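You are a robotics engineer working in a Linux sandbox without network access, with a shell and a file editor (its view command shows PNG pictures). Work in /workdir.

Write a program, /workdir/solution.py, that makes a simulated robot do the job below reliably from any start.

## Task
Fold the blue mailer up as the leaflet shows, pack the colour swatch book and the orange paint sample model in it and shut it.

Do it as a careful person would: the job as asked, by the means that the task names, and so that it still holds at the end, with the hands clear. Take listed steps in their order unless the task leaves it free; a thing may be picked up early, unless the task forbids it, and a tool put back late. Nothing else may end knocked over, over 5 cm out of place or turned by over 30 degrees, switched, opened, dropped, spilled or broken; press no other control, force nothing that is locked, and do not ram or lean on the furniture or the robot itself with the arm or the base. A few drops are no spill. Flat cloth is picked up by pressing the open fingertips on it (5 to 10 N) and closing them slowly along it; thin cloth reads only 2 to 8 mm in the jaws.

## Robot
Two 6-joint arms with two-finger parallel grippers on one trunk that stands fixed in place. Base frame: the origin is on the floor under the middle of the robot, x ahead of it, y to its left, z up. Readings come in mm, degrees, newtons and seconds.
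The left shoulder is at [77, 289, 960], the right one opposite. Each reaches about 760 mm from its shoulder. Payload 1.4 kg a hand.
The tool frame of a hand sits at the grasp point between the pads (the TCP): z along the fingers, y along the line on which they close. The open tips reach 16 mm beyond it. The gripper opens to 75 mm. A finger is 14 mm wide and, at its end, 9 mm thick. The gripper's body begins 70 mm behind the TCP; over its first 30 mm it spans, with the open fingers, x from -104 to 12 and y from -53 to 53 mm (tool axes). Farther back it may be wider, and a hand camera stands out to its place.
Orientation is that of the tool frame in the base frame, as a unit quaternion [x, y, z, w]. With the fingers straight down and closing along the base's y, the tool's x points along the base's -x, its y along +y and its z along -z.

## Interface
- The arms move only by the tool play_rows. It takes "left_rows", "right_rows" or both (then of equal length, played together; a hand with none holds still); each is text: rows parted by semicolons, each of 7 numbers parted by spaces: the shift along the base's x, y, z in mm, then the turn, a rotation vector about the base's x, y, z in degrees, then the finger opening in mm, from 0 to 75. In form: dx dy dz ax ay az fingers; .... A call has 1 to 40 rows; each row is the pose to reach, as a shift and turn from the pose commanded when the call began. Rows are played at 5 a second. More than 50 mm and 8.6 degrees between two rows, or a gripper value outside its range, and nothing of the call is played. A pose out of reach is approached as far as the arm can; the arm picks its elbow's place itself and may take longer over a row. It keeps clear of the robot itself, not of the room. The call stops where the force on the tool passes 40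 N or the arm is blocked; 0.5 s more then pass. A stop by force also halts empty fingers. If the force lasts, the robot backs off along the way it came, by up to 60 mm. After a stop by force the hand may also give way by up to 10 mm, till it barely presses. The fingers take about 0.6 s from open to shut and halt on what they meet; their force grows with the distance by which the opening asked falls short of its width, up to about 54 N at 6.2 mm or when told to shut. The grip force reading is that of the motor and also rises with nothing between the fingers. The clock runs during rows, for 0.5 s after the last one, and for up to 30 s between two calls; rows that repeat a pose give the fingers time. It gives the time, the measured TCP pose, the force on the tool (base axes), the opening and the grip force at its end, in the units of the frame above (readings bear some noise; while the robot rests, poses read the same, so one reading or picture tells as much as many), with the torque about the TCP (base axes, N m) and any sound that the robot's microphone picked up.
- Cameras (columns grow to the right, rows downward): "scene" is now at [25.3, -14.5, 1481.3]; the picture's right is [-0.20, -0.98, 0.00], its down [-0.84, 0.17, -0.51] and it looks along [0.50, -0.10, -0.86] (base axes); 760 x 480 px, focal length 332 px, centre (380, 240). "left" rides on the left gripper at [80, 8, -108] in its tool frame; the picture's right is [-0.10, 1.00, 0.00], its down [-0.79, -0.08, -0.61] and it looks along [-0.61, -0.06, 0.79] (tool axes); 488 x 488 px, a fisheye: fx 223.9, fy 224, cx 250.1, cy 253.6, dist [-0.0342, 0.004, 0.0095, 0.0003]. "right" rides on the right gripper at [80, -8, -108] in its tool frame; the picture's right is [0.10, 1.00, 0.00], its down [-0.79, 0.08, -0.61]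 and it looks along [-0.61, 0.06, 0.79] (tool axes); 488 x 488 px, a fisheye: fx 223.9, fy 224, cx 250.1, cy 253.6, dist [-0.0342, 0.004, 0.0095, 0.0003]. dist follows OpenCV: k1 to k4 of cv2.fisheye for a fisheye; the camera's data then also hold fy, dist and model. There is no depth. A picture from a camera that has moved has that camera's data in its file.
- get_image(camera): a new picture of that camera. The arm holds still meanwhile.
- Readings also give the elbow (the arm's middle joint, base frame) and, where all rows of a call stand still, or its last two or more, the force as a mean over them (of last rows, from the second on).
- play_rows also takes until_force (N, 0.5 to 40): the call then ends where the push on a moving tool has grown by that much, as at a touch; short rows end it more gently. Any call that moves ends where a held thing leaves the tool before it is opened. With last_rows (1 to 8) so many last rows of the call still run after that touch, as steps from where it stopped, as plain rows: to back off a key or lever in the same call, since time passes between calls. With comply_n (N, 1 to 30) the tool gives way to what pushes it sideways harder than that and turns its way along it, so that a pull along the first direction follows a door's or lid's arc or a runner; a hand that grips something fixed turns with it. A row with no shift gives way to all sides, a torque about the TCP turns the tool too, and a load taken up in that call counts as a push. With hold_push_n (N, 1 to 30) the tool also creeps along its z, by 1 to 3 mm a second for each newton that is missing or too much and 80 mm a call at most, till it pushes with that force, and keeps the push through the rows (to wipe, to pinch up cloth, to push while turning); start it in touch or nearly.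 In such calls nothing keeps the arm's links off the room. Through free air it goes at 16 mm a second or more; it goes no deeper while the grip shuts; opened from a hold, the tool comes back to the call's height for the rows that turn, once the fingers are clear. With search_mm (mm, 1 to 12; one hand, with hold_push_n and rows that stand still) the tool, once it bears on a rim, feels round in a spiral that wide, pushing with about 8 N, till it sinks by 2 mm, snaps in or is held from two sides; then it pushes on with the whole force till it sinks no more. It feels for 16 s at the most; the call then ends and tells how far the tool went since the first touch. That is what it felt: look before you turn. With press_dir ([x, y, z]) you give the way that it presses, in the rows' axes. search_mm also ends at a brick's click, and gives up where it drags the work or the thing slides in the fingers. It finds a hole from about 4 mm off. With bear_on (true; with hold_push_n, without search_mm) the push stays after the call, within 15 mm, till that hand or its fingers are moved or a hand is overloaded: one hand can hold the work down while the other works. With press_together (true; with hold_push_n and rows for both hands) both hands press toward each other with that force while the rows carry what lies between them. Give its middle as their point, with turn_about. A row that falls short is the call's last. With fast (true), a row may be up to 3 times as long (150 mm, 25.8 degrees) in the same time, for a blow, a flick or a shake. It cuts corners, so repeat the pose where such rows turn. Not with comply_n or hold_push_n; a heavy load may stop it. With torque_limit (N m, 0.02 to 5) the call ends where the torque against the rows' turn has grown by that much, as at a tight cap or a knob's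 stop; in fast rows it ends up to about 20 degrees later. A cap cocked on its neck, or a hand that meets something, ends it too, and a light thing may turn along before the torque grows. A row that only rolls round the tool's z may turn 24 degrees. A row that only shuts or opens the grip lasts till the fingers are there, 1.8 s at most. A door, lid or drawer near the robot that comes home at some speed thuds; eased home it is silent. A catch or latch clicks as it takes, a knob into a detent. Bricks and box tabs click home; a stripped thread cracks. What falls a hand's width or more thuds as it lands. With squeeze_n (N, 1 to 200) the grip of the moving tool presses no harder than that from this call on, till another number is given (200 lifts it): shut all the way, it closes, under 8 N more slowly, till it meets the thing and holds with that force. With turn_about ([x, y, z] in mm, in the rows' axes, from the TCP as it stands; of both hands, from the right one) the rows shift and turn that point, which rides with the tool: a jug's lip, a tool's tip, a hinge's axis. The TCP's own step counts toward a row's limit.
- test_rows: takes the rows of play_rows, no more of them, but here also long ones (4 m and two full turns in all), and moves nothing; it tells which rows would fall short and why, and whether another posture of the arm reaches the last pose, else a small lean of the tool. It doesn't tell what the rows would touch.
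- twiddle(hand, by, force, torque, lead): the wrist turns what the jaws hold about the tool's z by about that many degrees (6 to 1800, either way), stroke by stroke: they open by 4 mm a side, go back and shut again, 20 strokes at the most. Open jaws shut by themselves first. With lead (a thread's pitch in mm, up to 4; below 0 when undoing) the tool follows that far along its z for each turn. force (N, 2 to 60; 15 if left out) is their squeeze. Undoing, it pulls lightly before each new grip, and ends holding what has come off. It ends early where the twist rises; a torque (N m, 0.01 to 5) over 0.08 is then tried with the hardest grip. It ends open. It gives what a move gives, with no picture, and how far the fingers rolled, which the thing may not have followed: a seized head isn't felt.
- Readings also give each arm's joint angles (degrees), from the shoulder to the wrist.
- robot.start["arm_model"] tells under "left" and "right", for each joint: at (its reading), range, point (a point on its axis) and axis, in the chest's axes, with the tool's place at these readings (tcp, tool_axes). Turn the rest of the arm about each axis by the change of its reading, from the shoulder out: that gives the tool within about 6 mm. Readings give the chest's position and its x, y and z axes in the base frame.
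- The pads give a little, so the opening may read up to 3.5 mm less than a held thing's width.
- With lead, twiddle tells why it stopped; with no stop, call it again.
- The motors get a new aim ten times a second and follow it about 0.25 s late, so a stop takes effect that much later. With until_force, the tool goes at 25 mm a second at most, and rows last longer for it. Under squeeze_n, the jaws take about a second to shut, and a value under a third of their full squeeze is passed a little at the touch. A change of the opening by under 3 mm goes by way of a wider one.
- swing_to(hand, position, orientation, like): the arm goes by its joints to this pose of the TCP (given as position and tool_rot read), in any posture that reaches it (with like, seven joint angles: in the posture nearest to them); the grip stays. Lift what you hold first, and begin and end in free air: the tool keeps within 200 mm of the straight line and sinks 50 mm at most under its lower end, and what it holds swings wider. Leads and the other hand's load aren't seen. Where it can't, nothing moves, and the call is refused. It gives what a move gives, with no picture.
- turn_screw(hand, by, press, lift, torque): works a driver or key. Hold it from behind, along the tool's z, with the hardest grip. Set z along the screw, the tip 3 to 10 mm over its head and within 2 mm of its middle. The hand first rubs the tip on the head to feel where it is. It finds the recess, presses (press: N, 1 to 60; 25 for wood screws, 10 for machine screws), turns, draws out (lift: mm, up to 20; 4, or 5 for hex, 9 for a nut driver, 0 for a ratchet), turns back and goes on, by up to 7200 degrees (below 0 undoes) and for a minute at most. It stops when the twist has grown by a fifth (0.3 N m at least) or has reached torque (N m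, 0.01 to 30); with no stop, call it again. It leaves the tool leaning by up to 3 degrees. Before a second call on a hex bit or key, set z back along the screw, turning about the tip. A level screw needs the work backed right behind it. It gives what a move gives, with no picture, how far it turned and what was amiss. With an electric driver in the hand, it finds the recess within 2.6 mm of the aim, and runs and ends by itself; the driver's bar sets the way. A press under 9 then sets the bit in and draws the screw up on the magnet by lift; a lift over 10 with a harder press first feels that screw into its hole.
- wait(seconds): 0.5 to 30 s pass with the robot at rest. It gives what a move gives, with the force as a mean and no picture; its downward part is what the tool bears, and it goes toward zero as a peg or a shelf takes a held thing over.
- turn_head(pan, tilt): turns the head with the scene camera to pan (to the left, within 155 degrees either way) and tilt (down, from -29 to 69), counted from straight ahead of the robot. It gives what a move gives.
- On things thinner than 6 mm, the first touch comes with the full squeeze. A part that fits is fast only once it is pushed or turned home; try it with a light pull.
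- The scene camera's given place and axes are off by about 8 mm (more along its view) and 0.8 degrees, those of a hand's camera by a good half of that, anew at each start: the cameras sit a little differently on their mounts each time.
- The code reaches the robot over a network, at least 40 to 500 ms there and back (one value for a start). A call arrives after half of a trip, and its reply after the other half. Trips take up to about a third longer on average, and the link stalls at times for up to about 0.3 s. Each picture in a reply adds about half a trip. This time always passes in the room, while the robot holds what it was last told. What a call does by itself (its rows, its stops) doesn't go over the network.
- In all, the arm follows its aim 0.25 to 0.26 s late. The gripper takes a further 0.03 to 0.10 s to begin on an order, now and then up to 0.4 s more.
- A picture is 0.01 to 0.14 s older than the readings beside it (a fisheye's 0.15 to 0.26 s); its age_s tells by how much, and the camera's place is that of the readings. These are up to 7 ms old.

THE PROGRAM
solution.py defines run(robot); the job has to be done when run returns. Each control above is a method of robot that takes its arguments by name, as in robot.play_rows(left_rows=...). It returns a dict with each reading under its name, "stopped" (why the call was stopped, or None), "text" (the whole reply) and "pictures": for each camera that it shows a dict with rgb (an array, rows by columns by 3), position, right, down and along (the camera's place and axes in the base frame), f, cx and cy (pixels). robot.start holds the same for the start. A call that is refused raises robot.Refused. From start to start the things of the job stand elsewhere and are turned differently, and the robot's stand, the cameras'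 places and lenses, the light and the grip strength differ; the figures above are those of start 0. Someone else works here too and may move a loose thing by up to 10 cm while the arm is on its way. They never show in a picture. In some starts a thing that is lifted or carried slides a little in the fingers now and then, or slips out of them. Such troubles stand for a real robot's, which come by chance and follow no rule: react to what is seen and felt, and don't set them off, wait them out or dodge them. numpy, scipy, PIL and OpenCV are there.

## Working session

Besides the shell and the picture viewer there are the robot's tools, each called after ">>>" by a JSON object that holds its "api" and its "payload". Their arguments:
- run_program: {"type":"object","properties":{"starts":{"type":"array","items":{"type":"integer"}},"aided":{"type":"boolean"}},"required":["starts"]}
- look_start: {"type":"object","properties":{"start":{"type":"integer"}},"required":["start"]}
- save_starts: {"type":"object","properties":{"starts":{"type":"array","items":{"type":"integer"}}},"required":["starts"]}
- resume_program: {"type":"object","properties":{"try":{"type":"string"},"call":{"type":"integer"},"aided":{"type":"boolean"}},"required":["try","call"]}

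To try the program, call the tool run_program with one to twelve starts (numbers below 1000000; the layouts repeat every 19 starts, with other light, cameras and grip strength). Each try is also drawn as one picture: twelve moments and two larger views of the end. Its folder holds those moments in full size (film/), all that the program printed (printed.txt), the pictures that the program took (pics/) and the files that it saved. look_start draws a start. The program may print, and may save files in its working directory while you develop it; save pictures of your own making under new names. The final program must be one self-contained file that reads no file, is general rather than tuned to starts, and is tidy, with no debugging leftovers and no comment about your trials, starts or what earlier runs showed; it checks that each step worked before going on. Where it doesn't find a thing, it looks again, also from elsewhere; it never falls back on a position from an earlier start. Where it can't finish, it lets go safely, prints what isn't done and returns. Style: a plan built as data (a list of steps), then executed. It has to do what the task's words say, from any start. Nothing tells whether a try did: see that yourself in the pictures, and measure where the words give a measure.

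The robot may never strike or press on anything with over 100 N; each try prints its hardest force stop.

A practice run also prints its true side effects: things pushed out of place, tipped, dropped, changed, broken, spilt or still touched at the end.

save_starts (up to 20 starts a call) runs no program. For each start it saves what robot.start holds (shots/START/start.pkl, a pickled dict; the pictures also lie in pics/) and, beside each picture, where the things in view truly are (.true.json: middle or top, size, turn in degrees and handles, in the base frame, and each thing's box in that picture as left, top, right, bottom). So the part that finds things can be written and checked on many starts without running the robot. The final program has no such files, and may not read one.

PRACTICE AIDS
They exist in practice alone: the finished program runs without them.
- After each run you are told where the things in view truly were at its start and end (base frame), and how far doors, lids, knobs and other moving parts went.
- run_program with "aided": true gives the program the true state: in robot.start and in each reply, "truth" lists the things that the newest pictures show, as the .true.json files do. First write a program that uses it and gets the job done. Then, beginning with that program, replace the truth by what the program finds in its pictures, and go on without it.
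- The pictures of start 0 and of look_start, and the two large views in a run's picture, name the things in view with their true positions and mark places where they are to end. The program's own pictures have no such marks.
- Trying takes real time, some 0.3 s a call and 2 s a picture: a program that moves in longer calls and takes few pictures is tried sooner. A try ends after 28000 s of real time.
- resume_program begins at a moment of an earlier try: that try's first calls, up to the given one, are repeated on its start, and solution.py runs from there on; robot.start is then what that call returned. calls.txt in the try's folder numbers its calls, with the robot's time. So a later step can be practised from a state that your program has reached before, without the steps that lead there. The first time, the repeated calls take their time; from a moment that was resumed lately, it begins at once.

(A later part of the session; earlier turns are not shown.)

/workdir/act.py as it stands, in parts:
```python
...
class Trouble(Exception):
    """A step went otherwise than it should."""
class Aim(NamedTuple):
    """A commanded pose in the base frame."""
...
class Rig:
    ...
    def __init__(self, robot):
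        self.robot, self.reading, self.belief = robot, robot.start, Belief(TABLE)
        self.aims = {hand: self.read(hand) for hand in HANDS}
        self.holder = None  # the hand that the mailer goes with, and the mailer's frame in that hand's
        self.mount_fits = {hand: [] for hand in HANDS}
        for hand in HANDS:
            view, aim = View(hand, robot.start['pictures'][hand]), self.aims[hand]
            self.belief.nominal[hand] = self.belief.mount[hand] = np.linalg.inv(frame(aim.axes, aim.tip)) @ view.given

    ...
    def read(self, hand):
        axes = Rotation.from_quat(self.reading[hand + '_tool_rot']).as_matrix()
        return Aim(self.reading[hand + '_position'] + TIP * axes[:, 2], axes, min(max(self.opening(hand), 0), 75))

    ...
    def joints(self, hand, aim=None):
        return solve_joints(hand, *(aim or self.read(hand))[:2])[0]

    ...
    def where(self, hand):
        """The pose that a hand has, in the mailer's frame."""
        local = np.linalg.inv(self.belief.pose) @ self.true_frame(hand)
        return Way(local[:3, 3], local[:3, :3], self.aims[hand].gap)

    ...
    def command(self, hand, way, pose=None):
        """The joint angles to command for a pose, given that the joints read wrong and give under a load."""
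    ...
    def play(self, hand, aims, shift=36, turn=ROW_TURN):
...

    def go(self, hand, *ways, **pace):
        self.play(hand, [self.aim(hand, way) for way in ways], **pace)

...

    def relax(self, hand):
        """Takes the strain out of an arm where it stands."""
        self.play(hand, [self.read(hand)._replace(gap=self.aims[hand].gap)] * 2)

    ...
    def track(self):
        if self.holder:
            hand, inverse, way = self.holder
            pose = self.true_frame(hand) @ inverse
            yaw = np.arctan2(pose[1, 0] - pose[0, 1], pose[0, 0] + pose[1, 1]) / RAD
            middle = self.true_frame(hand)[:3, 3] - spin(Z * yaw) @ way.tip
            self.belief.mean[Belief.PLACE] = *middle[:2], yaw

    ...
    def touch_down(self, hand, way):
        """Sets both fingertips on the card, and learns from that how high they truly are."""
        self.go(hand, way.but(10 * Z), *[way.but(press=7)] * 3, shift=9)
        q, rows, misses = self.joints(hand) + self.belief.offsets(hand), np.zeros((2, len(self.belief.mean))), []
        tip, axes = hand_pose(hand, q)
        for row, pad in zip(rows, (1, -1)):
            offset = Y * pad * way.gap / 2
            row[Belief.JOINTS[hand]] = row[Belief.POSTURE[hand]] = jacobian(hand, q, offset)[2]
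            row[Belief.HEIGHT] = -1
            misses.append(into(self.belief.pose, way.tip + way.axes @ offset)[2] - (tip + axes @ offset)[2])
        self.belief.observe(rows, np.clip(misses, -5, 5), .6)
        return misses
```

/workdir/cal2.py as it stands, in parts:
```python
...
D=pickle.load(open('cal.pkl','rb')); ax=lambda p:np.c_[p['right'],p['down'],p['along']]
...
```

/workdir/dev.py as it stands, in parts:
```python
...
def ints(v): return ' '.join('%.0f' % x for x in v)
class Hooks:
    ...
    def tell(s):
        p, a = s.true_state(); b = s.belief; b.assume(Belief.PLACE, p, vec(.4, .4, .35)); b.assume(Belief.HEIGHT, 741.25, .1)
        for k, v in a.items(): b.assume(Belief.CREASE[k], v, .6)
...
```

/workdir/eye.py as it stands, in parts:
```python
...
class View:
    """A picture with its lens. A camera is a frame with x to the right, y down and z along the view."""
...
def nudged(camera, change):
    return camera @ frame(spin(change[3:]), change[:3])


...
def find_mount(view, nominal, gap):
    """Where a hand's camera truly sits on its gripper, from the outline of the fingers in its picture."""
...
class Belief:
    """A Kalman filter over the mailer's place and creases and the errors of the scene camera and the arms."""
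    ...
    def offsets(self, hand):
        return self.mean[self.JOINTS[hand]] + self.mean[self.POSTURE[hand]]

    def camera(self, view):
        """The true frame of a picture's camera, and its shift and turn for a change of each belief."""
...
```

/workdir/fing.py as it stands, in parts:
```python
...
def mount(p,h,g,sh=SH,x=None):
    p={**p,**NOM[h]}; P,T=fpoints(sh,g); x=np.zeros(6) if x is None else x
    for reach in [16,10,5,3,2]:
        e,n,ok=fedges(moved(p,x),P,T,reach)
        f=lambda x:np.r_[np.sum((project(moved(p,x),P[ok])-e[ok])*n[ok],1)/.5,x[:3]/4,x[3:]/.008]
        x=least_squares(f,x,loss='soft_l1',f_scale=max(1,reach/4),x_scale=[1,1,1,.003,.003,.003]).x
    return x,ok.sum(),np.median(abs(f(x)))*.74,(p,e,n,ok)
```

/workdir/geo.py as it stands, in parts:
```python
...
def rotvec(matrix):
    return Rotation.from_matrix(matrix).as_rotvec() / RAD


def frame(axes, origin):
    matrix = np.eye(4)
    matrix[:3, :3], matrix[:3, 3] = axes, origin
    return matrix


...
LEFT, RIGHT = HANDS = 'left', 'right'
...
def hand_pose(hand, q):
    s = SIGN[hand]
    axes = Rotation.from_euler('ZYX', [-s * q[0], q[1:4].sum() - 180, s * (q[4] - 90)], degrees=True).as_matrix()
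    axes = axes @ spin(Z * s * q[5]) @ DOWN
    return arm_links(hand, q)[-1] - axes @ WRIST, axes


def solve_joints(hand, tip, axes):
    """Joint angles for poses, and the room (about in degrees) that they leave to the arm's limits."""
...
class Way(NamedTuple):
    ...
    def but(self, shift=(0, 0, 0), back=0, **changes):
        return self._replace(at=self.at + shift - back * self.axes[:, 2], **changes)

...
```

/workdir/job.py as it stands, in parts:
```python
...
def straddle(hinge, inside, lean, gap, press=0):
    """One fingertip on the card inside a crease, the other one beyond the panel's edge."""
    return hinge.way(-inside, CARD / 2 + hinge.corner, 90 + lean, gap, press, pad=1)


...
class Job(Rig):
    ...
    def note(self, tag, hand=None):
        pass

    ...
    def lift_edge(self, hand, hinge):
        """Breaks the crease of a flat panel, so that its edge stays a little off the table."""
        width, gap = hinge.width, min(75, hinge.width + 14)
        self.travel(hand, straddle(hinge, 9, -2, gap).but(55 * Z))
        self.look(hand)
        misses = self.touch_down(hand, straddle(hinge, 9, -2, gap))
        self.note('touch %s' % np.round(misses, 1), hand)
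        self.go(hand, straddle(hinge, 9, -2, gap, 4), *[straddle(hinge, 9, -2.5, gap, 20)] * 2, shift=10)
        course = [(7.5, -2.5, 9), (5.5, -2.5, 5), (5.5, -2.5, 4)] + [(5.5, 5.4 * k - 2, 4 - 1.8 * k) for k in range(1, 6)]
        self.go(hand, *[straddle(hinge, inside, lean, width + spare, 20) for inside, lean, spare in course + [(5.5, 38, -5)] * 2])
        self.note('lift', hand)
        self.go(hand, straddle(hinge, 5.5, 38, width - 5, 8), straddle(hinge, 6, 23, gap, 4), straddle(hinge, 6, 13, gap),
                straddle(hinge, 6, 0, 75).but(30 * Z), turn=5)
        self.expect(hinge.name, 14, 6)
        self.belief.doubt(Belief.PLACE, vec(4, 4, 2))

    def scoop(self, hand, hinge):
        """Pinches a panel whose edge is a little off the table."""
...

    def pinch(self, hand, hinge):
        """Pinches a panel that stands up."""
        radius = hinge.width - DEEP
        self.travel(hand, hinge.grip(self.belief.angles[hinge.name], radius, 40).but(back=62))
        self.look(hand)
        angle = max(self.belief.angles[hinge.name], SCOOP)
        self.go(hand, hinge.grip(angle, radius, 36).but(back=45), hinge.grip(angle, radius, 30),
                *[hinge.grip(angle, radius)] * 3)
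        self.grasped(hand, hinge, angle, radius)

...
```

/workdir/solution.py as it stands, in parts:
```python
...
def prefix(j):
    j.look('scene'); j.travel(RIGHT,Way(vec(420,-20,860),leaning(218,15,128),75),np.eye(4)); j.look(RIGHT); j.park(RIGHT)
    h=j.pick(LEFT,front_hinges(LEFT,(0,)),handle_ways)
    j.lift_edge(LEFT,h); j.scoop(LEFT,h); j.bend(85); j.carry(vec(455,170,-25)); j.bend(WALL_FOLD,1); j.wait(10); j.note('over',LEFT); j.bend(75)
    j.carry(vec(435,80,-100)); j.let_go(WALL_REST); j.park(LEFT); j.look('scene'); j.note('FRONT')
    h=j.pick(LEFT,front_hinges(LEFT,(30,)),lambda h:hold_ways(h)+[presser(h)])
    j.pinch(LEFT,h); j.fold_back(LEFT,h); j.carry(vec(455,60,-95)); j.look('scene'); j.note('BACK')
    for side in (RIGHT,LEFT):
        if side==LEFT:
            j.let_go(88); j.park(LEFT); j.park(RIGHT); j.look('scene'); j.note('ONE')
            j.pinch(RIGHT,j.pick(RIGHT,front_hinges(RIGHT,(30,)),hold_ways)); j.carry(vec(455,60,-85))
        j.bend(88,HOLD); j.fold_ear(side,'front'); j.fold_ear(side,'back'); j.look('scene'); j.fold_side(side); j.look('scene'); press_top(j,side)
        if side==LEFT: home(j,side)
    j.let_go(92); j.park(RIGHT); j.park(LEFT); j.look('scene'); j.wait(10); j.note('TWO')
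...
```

>>> {"api": "run_program", "payload": {"starts": [4], "aided": true}}

```text
start 4: the program ran to its end; ended at 30 s after 13 calls; force stops 0; side effects: none; picture: runs/024_start4/film.png
truly, at the start (base frame, mm): blue mailer middle [452.0, 178.0, 741.0], turned -66.0 degrees; colour swatch book middle [567.0, -295.0, 752.0], turned -179.0 degrees; blue mailer inside top [456.0, 180.0, 743.0], turned -66.0 degrees; orange paint sample model middle [562.0, -219.0, 753.0], turned -174.0 degrees; blue mailer front wall middle [377.0, 145.0, 741.0], turned to 0.0 degrees (shut 90.0, open 0.0); blue mailer left front ear middle [335.0, 243.0, 741.0], turned to -0.0 degrees (shut 90.0, open 0.0); blue mailer right front ear middle [422.0, 47.0, 741.0], turned to -0.0 degrees (shut 90.0, open 0.0); blue mailer left outer wall middle [404.0, 287.0, 741.0], turned to -0.0 degrees (shut 90.0, open 0.0); blue mailer left wall top middle [390.0, 318.0, 741.0], turned to -0.0 degrees (shut 90.0, open 0.0); blue mailer right outer wall middle [501.0, 69.0, 741.0], turned to -0.0 degrees (shut 90.0, open 0.0); blue mailer back wall middle [527.0, 211.0, 741.0], turned to -0.0 degrees (shut 90.0, open 0.0); blue mailer left inner wall middle [376.0, 348.0, 741.0], turned to -0.0 degrees (shut 90.0, open 0.0); blue mailer left back ear middle [482.0, 309.0, 741.0], turned to 0.0 degrees (shut 90.0, open 0.0); blue mailer right wall top middle [514.0, 38.0, 741.0], turned to -0.0 degrees (shut 90.0, open 0.0); blue mailer right back ear middle [569.0, 113.0, 741.0], turned to 0.0 degrees (shut 90.0, open 0.0); blue mailer right inner wall middle [528.0, 8.0, 741.0], turned to -0.0 degrees (shut 90.0, open 0.0)
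truly, at the end (base frame, mm): blue mailer middle [451.0, 177.0, 742.0], turned -66.0 degrees; colour swatch book middle [567.0, -295.0, 752.0], turned -179.0 degrees; blue mailer inside top [454.0, 179.0, 743.0], turned -66.0 degrees; orange paint sample model middle [562.0, -219.0, 753.0], turned -174.0 degrees; blue mailer left front ear middle [333.0, 242.0, 742.0], turned to 0.1 degrees (shut 90.0, open 0.0); blue mailer front wall middle [376.0, 144.0, 742.0], turned to 0.2 degrees (shut 90.0, open 0.0); blue mailer left outer wall middle [402.0, 286.0, 742.0], turned to 0.1 degrees (shut 90.0, open 0.0); blue mailer left wall top middle [388.0, 317.0, 742.0], turned to -0.0 degrees (shut 90.0, open 0.0); blue mailer right front ear middle [421.0, 46.0, 742.0], turned to -0.0 degrees (shut 90.0, open 0.0); blue mailer left inner wall middle [375.0, 347.0, 742.0], turned to -0.0 degrees (shut 90.0, open 0.0); blue mailer left back ear middle [480.0, 308.0, 742.0], turned to 0.0 degrees (shut 90.0, open 0.0); blue mailer back wall middle [526.0, 211.0, 742.0], turned to -0.0 degrees (shut 90.0, open 0.0); blue mailer right outer wall middle [499.0, 69.0, 742.0], turned to 0.1 degrees (shut 90.0, open 0.0); blue mailer right wall top middle [513.0, 38.0, 742.0], turned to -0.0 degrees (shut 90.0, open 0.0); blue mailer right back ear middle [568.0, 112.0, 742.0], turned to 0.0 degrees (shut 90.0, open 0.0); blue mailer right inner wall middle [527.0, 8.0, 742.0], turned to -0.0 degrees (shut 90.0, open 0.0)
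truly, parts that move: blue mailer front wall turns from 90 (shut) to 0 (open) degrees: 0 at the start, 0 to 0.2 on the way, 0.2 at the end; blue mailer left front ear turns from 90 (shut) to 0 (open) degrees: -0 at the start, -0 to 0.1 on the way, 0.1 at the end; blue mailer right front ear turns from 90 (shut) to 0 (open) degrees: -0 at the start, -0 to -0 on the way, -0 at the end; blue mailer left outer wall turns from 90 (shut) to 0 (open) degrees: -0 at the start, -0 to 0.1 on the way, 0.1 at the end; blue mailer left wall top turns from 90 (shut) to 0 (open) degrees: -0 at the start, -0 to -0 on the way, -0 at the end; blue mailer right outer wall turns from 90 (shut) to 0 (open) degrees: -0 at the start, -0 to 0.1 on the way, 0.1 at the end; blue mailer back wall turns from 90 (shut) to 0 (open) degrees: -0 at the start, -0 to -0 on the way, -0 at the end; blue mailer left inner wall turns from 90 (shut) to 0 (open) degrees: -0 at the start, -0 to -0 on the way, -0 at the end
```

```bash
cd /workdir && cat runs/024*/log.txt
```

```text
3 look right 0.97 [ 6.6 -1.8 -4.8]
7 touch [-0.  -1.8] l[-56 -86 0] F[-1 -1 8] op75 err[-0 -0 y-0] | 
9 lift l[-56 -69 20] F[-1 -3 20] op55 err[0 -1 y-0] | 
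FAILED Trouble('the front panel lies flat') ['prefix:15', 'scoop:136']
12 END err[0 0 y-0] | 
t 29.5
```

```bash
cd /workdir && python3 - <<'E'
import re
s=open('act.py').read()
a=s.index("    def go(self"); b=s.index("    def relax(")
s=s[:a]+'''    def go(self, hand, *ways, steady=False, **pace):
        """Goes through poses. With steady, it keeps making up for what the joints gave way when last eased."""
        self.lag[hand] = self.lag[hand] * steady
        self.play(hand, [Aim(*hand_pose(hand, self.command(hand, way) + self.lag[hand]), way.gap) for way in ways], **pace)

    def ease(self, hand, *ways, keep=.85):
        """Goes pose by pose, each time making up for what the soft joints gave way at the last one."""
        for way in ways:
            self.track()
            lag = keep * (self.joints(hand, self.aims[hand]) - self.joints(hand))
            self.lag[hand] = lag * min(1, 9 / max(abs(lag).max(), 1e-6))
            self.go(hand, way, steady=True, shift=14, turn=6)

'''+s[b:]
s=s.replace("        self.holder = None  #","        self.lag = {hand: np.zeros(6) for hand in HANDS}\n        self.holder = None  #")
s=s.replace("""        self.go(hand, way.but(10 * Z), *[way.but(press=7)] * 3, shift=9)
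""","""        way = way._replace(at=way.tip, pad=0)
        self.go(hand, way.but(10 * Z))
        self.ease(hand, way.but(5 * Z))
        self.go(hand, way, *[way.but(press=8)] * 3, steady=True, shift=6)
""")
open('act.py','w').write(s)
s=open('job.py').read()
s=s.replace("""        self.go(hand, straddle(hinge, 9, -2, gap, 4), *[straddle(hinge, 9, -2.5, gap, 20)] * 2, shift=10)
""","""        self.go(hand, straddle(hinge, 9, -2, gap).but(5 * Z), steady=True)
        self.ease(hand, straddle(hinge, 9, -2, gap).but(3 * Z), straddle(hinge, 9, -2, gap).but(2 * Z))
        self.go(hand, straddle(hinge, 9, -2, gap, 2), *[straddle(hinge, 9, -3, gap, 20)] * 2, steady=True, shift=10)
        self.note('press', hand)
""")
s=s.replace("""course = [(7.5, -2.5, 9), (5.5, -2.5, 5), (5.5, -2.5, 4)]""","""course = [(7.5, -3, 9), (5.5, -3, 5), (5.5, -3, 4)]""")
s=s.replace("""in course + [(5.5, 38, -5)] * 2])""","""in course + [(5.5, 38, -5)] * 2],
                steady=True)""")
s=s.replace("""    def pinch(self, hand, hinge):""","""    def take_flat(self, hand, hinge):
        for _ in range(3):
            self.lift_edge(hand, hinge)
            try:
                return self.scoop(hand, hinge)
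            except Trouble as trouble:
                print(trouble)
                self.go(hand, self.where(hand).but(back=40, gap=40))
        raise Trouble('no hold')

    def pinch(self, hand, hinge):""")
open('job.py','w').write(s)
s=open('solution.py').read()
s=s.replace("j.lift_edge(LEFT,h); j.scoop(LEFT,h);","j.take_flat(LEFT,h);")
open('solution.py','w').write(s)
E
python3 dry.py 4
```

```text
4 dry 221 calls 471 s
```

>>> {"api": "run_program", "payload": {"starts": [4], "aided": true}}

```text
start 4: the program ran to its end; ended at 391 s after 243 calls; force stops 2, the hardest at 48 N; side effects: sample box front is still touched; sample box right front ear is still touched; sample box left roll is still touched; sample box left inner is still touched; picture: runs/025_start4/film.png
truly, at the start (base frame, mm): blue mailer middle [452.0, 178.0, 741.0], turned -66.0 degrees; colour swatch book middle [567.0, -295.0, 752.0], turned -179.0 degrees; blue mailer inside top [456.0, 180.0, 743.0], turned -66.0 degrees; orange paint sample model middle [562.0, -219.0, 753.0], turned -174.0 degrees; blue mailer front wall middle [377.0, 145.0, 741.0], turned to 0.0 degrees (shut 90.0, open 0.0); blue mailer left front ear middle [335.0, 243.0, 741.0], turned to -0.0 degrees (shut 90.0, open 0.0); blue mailer right front ear middle [422.0, 47.0, 741.0], turned to -0.0 degrees (shut 90.0, open 0.0); blue mailer left outer wall middle [404.0, 287.0, 741.0], turned to -0.0 degrees (shut 90.0, open 0.0); blue mailer left wall top middle [390.0, 318.0, 741.0], turned to -0.0 degrees (shut 90.0, open 0.0); blue mailer right outer wall middle [501.0, 69.0, 741.0], turned to -0.0 degrees (shut 90.0, open 0.0); blue mailer back wall middle [527.0,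 211.0, 741.0], turned to -0.0 degrees (shut 90.0, open 0.0); blue mailer left inner wall middle [376.0, 348.0, 741.0], turned to -0.0 degrees (shut 90.0, open 0.0); blue mailer left back ear middle [482.0, 309.0, 741.0], turned to 0.0 degrees (shut 90.0, open 0.0); blue mailer right wall top middle [514.0, 38.0, 741.0], turned to -0.0 degrees (shut 90.0, open 0.0); blue mailer right back ear middle [569.0, 113.0, 741.0], turned to 0.0 degrees (shut 90.0, open 0.0); blue mailer right inner wall middle [528.0, 8.0, 741.0], turned to -0.0 degrees (shut 90.0, open 0.0)
truly, at the end (base frame, mm): blue mailer middle [453.0, 60.0, 742.0], turned -84.0 degrees; colour swatch book middle [567.0, -295.0, 752.0], turned -179.0 degrees; blue mailer inside top [457.0, 60.0, 743.0], turned -84.0 degrees; orange paint sample model middle [562.0, -219.0, 753.0], turned -174.0 degrees; blue mailer left inner wall middle [447.0, 113.0, 801.0], turned to 4.8 degrees (shut 90.0, open 0.0); blue mailer left wall top middle [444.0, 145.0, 803.0], turned to 89.9 degrees (shut 90.0, open 0.0); blue mailer right front ear middle [423.0, -49.0, 771.0], turned to 30.4 degrees (shut 90.0, open 0.0); blue mailer left front ear middle [414.0, 141.0, 771.0], turned to 89.3 degrees (shut 90.0, open 0.0); blue mailer left outer wall middle [444.0, 148.0, 772.0], turned to 88.4 degrees (shut 90.0, open 0.0); blue mailer front wall middle [401.0, 54.0, 772.0], turned to 87.8 degrees (shut 90.0, open 0.0); blue mailer right outer wall middle [466.0, -59.0, 744.0], turned to 4.5 degrees (shut 90.0, open 0.0); blue mailer right wall top middle [469.0, -92.0, 748.0], turned to 32.5 degrees (shut 90.0, open 0.0); blue mailer right inner wall middle [472.0, -118.0, 768.0], turned to -0.3 degrees (shut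 90.0, open 0.0); blue mailer left back ear middle [522.0, 175.0, 742.0], turned to 0.2 degrees (shut 90.0, open 0.0); blue mailer back wall middle [535.0, 68.0, 742.0], turned to 0.0 degrees (shut 90.0, open 0.0); blue mailer right back ear middle [545.0, -39.0, 742.0], turned to 0.7 degrees (shut 90.0, open 0.0)
truly, parts that move: blue mailer front wall turns from 90 (shut) to 0 (open) degrees: 0 at the start, 0 to 139.5 on the way, 87.8 at the end; blue mailer left front ear turns from 90 (shut) to 0 (open) degrees: -0 at the start, -6.7 to 137.5 on the way, 89.3 at the end; blue mailer right front ear turns from 90 (shut) to 0 (open) degrees: -0 at the start, -6.7 to 127.7 on the way, 30.4 at the end; blue mailer left outer wall turns from 90 (shut) to 0 (open) degrees: -0 at the start, -0 to 90.5 on the way, 88.4 at the end; blue mailer left wall top turns from 90 (shut) to 0 (open) degrees: -0 at the start, -0 to 94.6 on the way, 89.9 at the end; blue mailer right outer wall turns from 90 (shut) to 0 (open) degrees: -0 at the start, -0 to 22.7 on the way, 4.5 at the end; blue mailer back wall turns from 90 (shut) to 0 (open) degrees: -0 at the start, -0.2 to 8.6 on the way, 0 at the end; blue mailer left inner wall turns from 90 (shut) to 0 (open) degrees: -0 at the start, -0 to 13.1 on the way, 4.8 at the end
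```

```bash
cd /workdir && cat runs/025*/log.txt
```

```text
3 look right 0.97 [ 6.5 -1.8 -4. ]
9 touch [-0.1 -0.8] l[-56 -82 0] F[-0 1 10] op75 err[-0 -0 y0] | 
13 press l[-53 -84 -1] F[1 4 18] op75 err[-0 -0 y0] | 
14 STOP stopped in row 10 (left hand): the held thing left the tool; the commanded 
15 lift l[-56 -76 21] F[-0 -3 23] op55 err[0 -1 y0] | F=16
22 STOP stopped in row 2 (left hand): the force on the tool passed its limit at 48 
stopped in row 2 (left hand): the force on the tool passed its limit at 48 N (the readings are from after the stop); the commanded pose is now the measured one
28 touch [-1.3 -1.6] l[-54 -81 1] F[-1 0 11] op75 err[-0 -0 y0] | 
32 press l[-54 -83 -1] F[-0 3 21] op74 err[-0 -0 y0] | 
33 lift l[-55 -71 22] F[-2 -4 21] op56 err[0 -1 y0] | F=60
40 scoop 24 l[-54 -75 23] F[-3 -1 1] op41 err[-1 1 y-0] | F=27
41 pinch l[-52 -72 28] F[0 -0 1] op3 err[0 10 y-0] | F=43
45 over l[-53 -21 30] F[-0 1 4] op3 err[1 4 y1] | F=140 lfe=-7 rfe=-7
51 FRONT err[0 0 y0] | F=69 lfe=-1 rfe=-1
54 pinch l[-54 -59 23] F[-0 -1 0] op2 err[-0 1 y0] | 
56 look right 0.96 [-1.3  2.4  5.4]
57 raised l[-55 -62 131] F[-0 -2 -2] op2 err[0 -8 y0] z90 t20 | F=53
61 on finger r[113 166 6] F[3 -2 2] op0 err[-2 2 y1] z7 t7 | F=76
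65 press l[-8 4 5] F[-3 -4 19] op0 err[-9 -2 y2] | B=4 rw=8
70 back 45 r[64 140 68] F[-2 3 -1] op0 err[-10 1 y5] | B=0 rw=35
75 back 88 r[71 67 109] F[-0 4 -1] op0 err[-10 1 y5] | 
80 pinch l[-54 -56 23] F[0 -0 0] op2 err[-0 2 y0] | 
86 back 95 r[70 52 112] F[-1 3 -1] op0 err[1 3 y-0] | F=61
91 back 132 r[70 -16 88] F[-0 1 0] op0 err[1 3 y-0] | 
93 back held r[69 -21 88] F[-0 1 -0] op0 err[0 0 y-0] | 
97 back rest r[156 137 69] F[0 1 -0] op0 err[1 1 y-0] | F=69
99 BACK err[0 -0 y-0] | F=70 rw=35
108 front ear 60 r[109 -25 23] F[1 -3 0] op0 err[1 2 y-0] | F=88 rfe=58
113 front ear 130 r[67 -16 24] F[2 1 1] op0 err[1 2 y-0] | rfe=127
117 ear rest r[166 -28 51] F[0 2 -1] op0 err[1 2 y-0] | rfe=75
125 back ear 60 r[107 69 30] F[0 2 -1] op0 err[2 1 y-0] | 
130 back ear 130 r[64 69 32] F[-1 5 -2] op0 err[2 1 y-0] | 
134 ear rest r[166 69 49] F[-0 -0 -1] op0 err[1 2 y-0] | 
139 under r[199 -8 41] F[-0 2 -1] op0 err[-4 -4 y0] z35 t7 | F=58 ro=9 rt=4 ri=4
144 side 60 r[146 -13 86] F[1 2 -1] op0 err[1 1 y-1] | F=88 ro=22 rt=60 ri=11
147 side 90 r[93 -10 108] F[2 -2 -0] op0 err[1 1 y-1] | ro=6 rt=33 ri=-0
154 roll 90 r[67 -10 63] F[0 -1 -0] op48 err[1 1 y-1] | 
158 roll 135 r[73 -10 34] F[0 1 1] op37 err[1 1 y-1] | 
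160 roll 160 r[81 -11 20] F[-0 -0 -1] op22 err[1 2 y-1] | 
162 roll 178 r[85 -10 17] F[-1 -0 -1] op10 err[1 2 y-1] | 
163 squeeze r[79 -11 18] F[0 -1 0] op2 err[3 2 y-1] | rfe=91
164 let go r[84 -11 86] F[1 -1 -1] op30 err[3 2 y-1] | rfe=75
165 look scene 0.79 
167 look right 0.97 [ 4.7  3.2 -5.8]
171 press4 r[90 -13 53] F[1 -1 1] op0 err[2 1 y-1] | 
172 press10 r[90 -14 50] F[1 -0 5] op0 err[2 1 y-1] | 
173 press18 r[90 -17 47] F[-0 1 12] op0 err[2 1 y-1] | 
174 off r[88 -3 97] F[1 -2 -1] op0 err[2 1 y-1] | rfe=63
179 ONE err[0 0 y0] | F=83 rfe=63 ro=5 rt=33 rw=35
181 look right 0.90 [4.  3.7 0. ]
182 pinch r[57 -52 27] F[1 -0 1] op2 err[-1 2 y1] | rfe=31
192 front ear 60 l[-108 -27 23] F[-1 -2 0] op0 err[-6 2 y1] | F=87 lfe=66
197 front ear 130 l[-66 -17 24] F[-1 0 -1] op0 err[-6 1 y1] | lfe=137
201 ear rest l[-164 -30 47] F[1 -0 -1] op0 err[-6 1 y1] | lfe=81
209 back ear 60 l[-106 70 35] F[-0 5 -2] op0 err[-5 2 y1] | 
214 back ear 130 l[-64 69 31] F[0 2 -1] op0 err[-5 1 y1] | 
218 ear rest l[-163 68 45] F[0 -1 -2] op0 err[-5 1 y1] | 
223 under l[-198 -8 39] F[0 -0 -2] op0 err[5 -5 y1] z31 t5 | F=61 lo=10 lt=5 li=5
228 side 60 l[-143 -12 85] F[-2 2 -1] op0 err[-6 -0 y1] | F=88 lfe=86 lo=59
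231 side 90 l[-93 -12 104] F[-3 -2 -1] op0 err[-6 -0 y1] | lfe=90 lo=90
238 roll 90 l[-66 -7 68] F[-0 -1 4] op48 err[-6 1 y1] | lt=82 li=10
242 STOP stopped in row 2 (left hand): the force on the tool passed its limit at 45 
FAILED Trouble('stopped in row 2 (left hand): the force on the tool passed its limit at 45 N (the readings are from after the stop); the commanded pose is now the measured one') ['prefix:23', 'fold_side:277', 'ease:129', 'go:121', 'play:115']
242 END err[-6 0 y1] | F=88 lfe=89 lo=88 lt=90 li=5 rfe=30 ro=4 rt=32 rw=34
t 390.8
```

```bash
cd /workdir && cat > calchk.py <<'E'
from dev import *
import glob
for f in sorted(glob.glob('runs/%s*/looks.pkl'%sys.argv[1])):
  L=pickle.load(open(f,'rb')); print(f)
  for l in L:
    h=l['cam']
    if h not in HANDS: continue
    b=Belief(740); b.mean,b.cov,b.mount,b.nominal=l['mean'].copy(),l['cov'].copy(),l['mount'],l['nominal']; v=View(h,l['pic'])
    o=type('o',(Hooks,),{'__init__':lambda s:None})(); o.truth=l['truth']; o.belief=b; o.tell()
    ch,sh=find_mount(v,b.nominal[h],max(l['reading'][h+'_opening'],0))
    rd=v.given@np.linalg.inv(b.nominal[h]); q=solve_joints(h,rd[:3,3],rd[:3,:3])[0]
    t0,a0=hand_pose(h,q+b.mean[b.JOINTS[h]]); s=b.fit(v); t1,a1=hand_pose(h,q+b.offsets(h))
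    print(l['n'],h[0],'%.2f'%s,'q',ints(q),'| d',t1-t0,rotvec(a1@a0.T),'| J',b.mean[b.JOINTS[h]],'| m',ch[:3],'%.2f'%sh)
E
python3 calchk.py 025
```

```text
runs/025_start4/looks.pkl
3 r 0.97 q 38 38 76 50 90 -0 | d [ 0.3 -6.6 -4. ] [-2.5  0.5  1.8] | J [ 0.   1.3 -1.4  2.   1.2 -2.1] | m [-1.  -3.1 10.7] 0.99
6 l 0.99 q 25 25 113 40 92 -40 | d [ 1.  -1.   1.5] [-0.1 -0.4  1.1] | J [ 0.1 -0.2 -0.2 -0.   0.2  1.1] | m [-1.1 -3.7  2.3] 0.99
18 l 0.98 q 50 26 141 -3 132 -26 | d [-0.3  0.7  0.9] [ 0.2 -0.1 -0.1] | J [ 0.2 -0.4  0.2 -0.4  0.4  1.1] | m [-1.2 -3.2  5.6] 0.76
25 l 0.98 q 25 27 113 39 92 -41 | d [ 0.1 -1.2  1.3] [-0.2 -0.   0.2] | J [ 0.2 -0.4  0.1 -0.2  0.3  1.3] | m [-1.  -3.8  2.8] 0.96
36 l 0.96 q 49 23 140 3 130 -24 | d [-0.6  0.6  0.2] [ 0.3  0.2 -0.2] | J [ 0.3 -0.4  0.2 -0.3  0.4  1.2] | m [-0.7 -3.7  4.4] 0.81
53 l 0.95 q 13 10 136 9 61 -85 | d [-0.3 -0.1  0.5] [-0.2  0.1  0.1] | J [ 0.2 -0.5  0.3 -0.3  0.3  1.2] | m [-0.1 -3.4  4. ] 0.78
56 r 0.96 q 6 62 66 22 49 41 | d [1.6 0.3 5.3] [ 0.   0.  -0.1] | J [ 0.1  1.3 -2.1  2.8  1.3 -1.9] | m [ 3.9 -4.8 -4.9] 0.50
79 l 0.96 q 13 11 135 10 62 -84 | d [-1.5 -1.   0.2] [-0.2  0.2 -0.1] | J [ 0.3 -0.5  0.3 -0.3  0.3  1.3] | m [-0.6 -3.4  5.3] 0.78
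102 r 0.91 q 12 30 134 -11 48 38 | d [0.  0.5 1.8] [ 0.4  0.1 -0.1] | J [ 0.   1.2 -2.1  2.8  1.2 -1.8] | m [ 1.3 -9.3 35.7] 0.26
119 r 0.91 q 7 60 73 30 43 20 | d [1.1 2.1 1.9] [ 0.3 -0.1 -0.1] | J [ 0.1  1.1 -2.1  2.8  1.1 -1.6] | m [ 3.5 -4.4 -8.7] 0.54
137 r 0.94 q -2 47 99 30 42 4 | d [1.  2.9 3.2] [ 0.7 -0.1  0. ] | J [ 0.2  1.1 -2.2  2.9  1.  -1.6] | m [ 2.4 -6.3 25. ] 0.35
167 r 0.97 q 45 40 83 40 107 -42 | d [ 0.4 -1.9 -5.2] [-0.5  0.4  0.3] | J [ 0.1  1.3 -2.2  2.8  0.9 -1.7] | m [ 4.1 -4.5 -6.5] 0.57
181 r 0.90 q 37 23 114 14 72 -46 | d [ 1.5 -4.3 -3.3] [-0.4  0.1 -0.3] | J [-0.   1.4 -2.1  2.6  0.9 -1.8] | m [-0.5 -2.9 12.6] 0.90
186 l 0.93 q -10 33 126 16 43 7 | d [1.6 1.9 0.3] [ 0.2 -0.4  0.2] | J [ 0.2 -0.6  0.3 -0.3  0.3  1.2] | m [ -3.1  -3.7 -10.2] 0.64
203 l 0.90 q -7 64 67 49 42 -1 | d [ 0.7  1.9 -1.7] [ 0.3 -0.3  0.1] | J [ 0.1 -0.6  0.4 -0.5  0.3  1.1] | m [-3.2 -4.8 -8.3] 0.60
221 l 0.93 q -19 55 85 55 43 -20 | d [1.  0.5 0.1] [ 0.1 -0.3  0.1] | J [ 0.1 -0.6  0.4 -0.5  0.3  1.1] | m [-3.1 -5.   0. ] 0.57
```

```bash
cd /workdir && cat cal2.py; cat > calchk2.py <<'E'
from dev import *
import glob
for f in sorted(glob.glob('runs/%s*/looks.pkl'%sys.argv[1])):
  L=pickle.load(open(f,'rb')); print(f); D={h:[] for h in HANDS}
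  for l in L:
    h=l['cam']
    if h not in HANDS: continue
    b=Belief(740); b.mean,b.cov,b.mount,b.nominal=l['mean'].copy(),l['cov'].copy(),l['mount'],l['nominal']; v=View(h,l['pic']); b.POSTURE_SPREAD=np.full(6,3.)
    o=type('o',(Hooks,),{'__init__':lambda s:None})(); o.truth=l['truth']; o.belief=b; o.tell(); b.fit(v)
    rd=v.given@np.linalg.inv(b.nominal[h]); q=solve_joints(h,rd[:3,3],rd[:3,:3])[0]; c,M=b.camera(v); D[h].append((q,c,np.sqrt(np.diag(M@b.cov@M.T))))
  for h in HANDS:
    sil=np.linalg.inv(b.nominal[h])@b.mount[h]; sil=np.r_[sil[:3,3],rotvec(sil[:3,:3])]
    for free in (0,1):
      def res(x):
        out=[]
        for q,c,sd in D[h]:
            t,a=hand_pose(h,q+x[:6]); m=frame(a,t)@nudged(b.nominal[h],sil+x[6:]*free); out.append(np.r_[m[:3,3]-c[:3,3],rotvec(m[:3,:3]@c[:3,:3].T)])
        return np.array(out)
      x=least_squares(lambda x:np.r_[(res(x)/[1,1,1,.3,.3,.3]).ravel(),x[:6]/3,x[6:9]/8,x[9:]/1],np.zeros(12)).x
      print(h,free,'J',x[:6],'mount',sil+x[6:]*free,'rms',np.sqrt((res(x)**2).mean(0)))
    print('sd',np.mean([d[2] for d in D[h]],0))
E
python3 calchk2.py 025
```

```text
from xr import *
D=pickle.load(open('cal.pkl','rb')); ax=lambda p:np.c_[p['right'],p['down'],p['along']]
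np.set_printoptions(precision=2)
def grav(h,q):
    def U(q):
        t,R,(sh,el,w4,W)=fk(h,q,True); return (1.2*(sh[2]+el[2])/2+1.2*(el[2]+w4[2])/2+.4*(w4[2]+W[2])/2+.9*(t+R@[-25,0,-105])[2])*9.81e-3
    return A([(U(q+d*.1)-U(q-d*.1))/np.radians(.2) for d in np.eye(6)])
for (run,h),v in D.items():
    v=[x for x in v if x['share']>.85 and x['n']>70]; m0=np.median([x['m'] for x in v],0); Q=[ik(h,x['t'],x['R']) for x in v]; G=[grav(h,q) for q in Q]
    def res(p,mode):
        o=[]; m=moved(NOM[h],m0+p[6:12]*[1,1,1,.01745,.01745,.01745])
        for x,q,g in zip(v,Q,G):
            d=p[:6]+(p[12:18]*g if mode>0 else 0)+(p[18:24]*np.tanh(g/.1) if mode>1 else 0); t,R=fk(h,q+d)
            Rt=ax(x['cam'])@ax(m).T; tt=x['cam']['position']-Rt@m['position']; o.append(np.r_[tt-t-p[24:27],rv(Rt@R.T)*2])
        return A(o)
    for mode in (0,1,2):
        s=least_squares(lambda p:np.r_[res(p,mode).ravel(),p[:6]/3,p[6:9]/.5,p[9:12]/.2,p[12:24]/2,p[24:27]/.5],np.zeros(27),loss='soft_l1'); r=res(s.x,mode)
        print(run,h,len(v),mode,'rms',r.std(0)/[1,1,1,2,2,2],'off',s.x[:6],*(['flex',s.x[13:17]] if mode else []),*(['play',s.x[19:24]] if mode>1 else []))
    print('   mount',s.x[6:12],'base',s.x[24:27],'fk-vs-read',np.std([q-x['q'] for q,x in zip(Q,v)],0))
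runs/025_start4/looks.pkl
left 0 J [ 0.1 -0.6  0.4 -0.4  0.3  1.1] mount [-1.1 -3.6  3.6  0.3 -0.1  0.2] rms [1.1 1.1 1.2 0.2 0.4 0.3]
left 1 J [ 0.1 -0.7  0.7 -0.4  0.5  1. ] mount [-0.4 -2.2  4.4 -0.2 -0.1  0.1] rms [0.9 0.9 0.8 0.2 0.3 0.3]
sd [1.4 1.2 1.3 0.2 0.4 0.3]
right 0 J [-0.1  1.2 -2.   2.8  0.6 -2. ] mount [-0.7 -3.  11.6  0.9  0.3 -0. ] rms [2.1 3.1 2.8 0.4 0.1 0.5]
right 1 J [-0.5  1.6 -3.1  3.9  0.2 -2.4] mount [ 2.3 -6.5 12.4  0.6  0.1 -0.6] rms [2.1 2.6 1.1 0.3 0.2 0.3]
sd [1.7 1.  1.  0.2 0.3 0.4]
```

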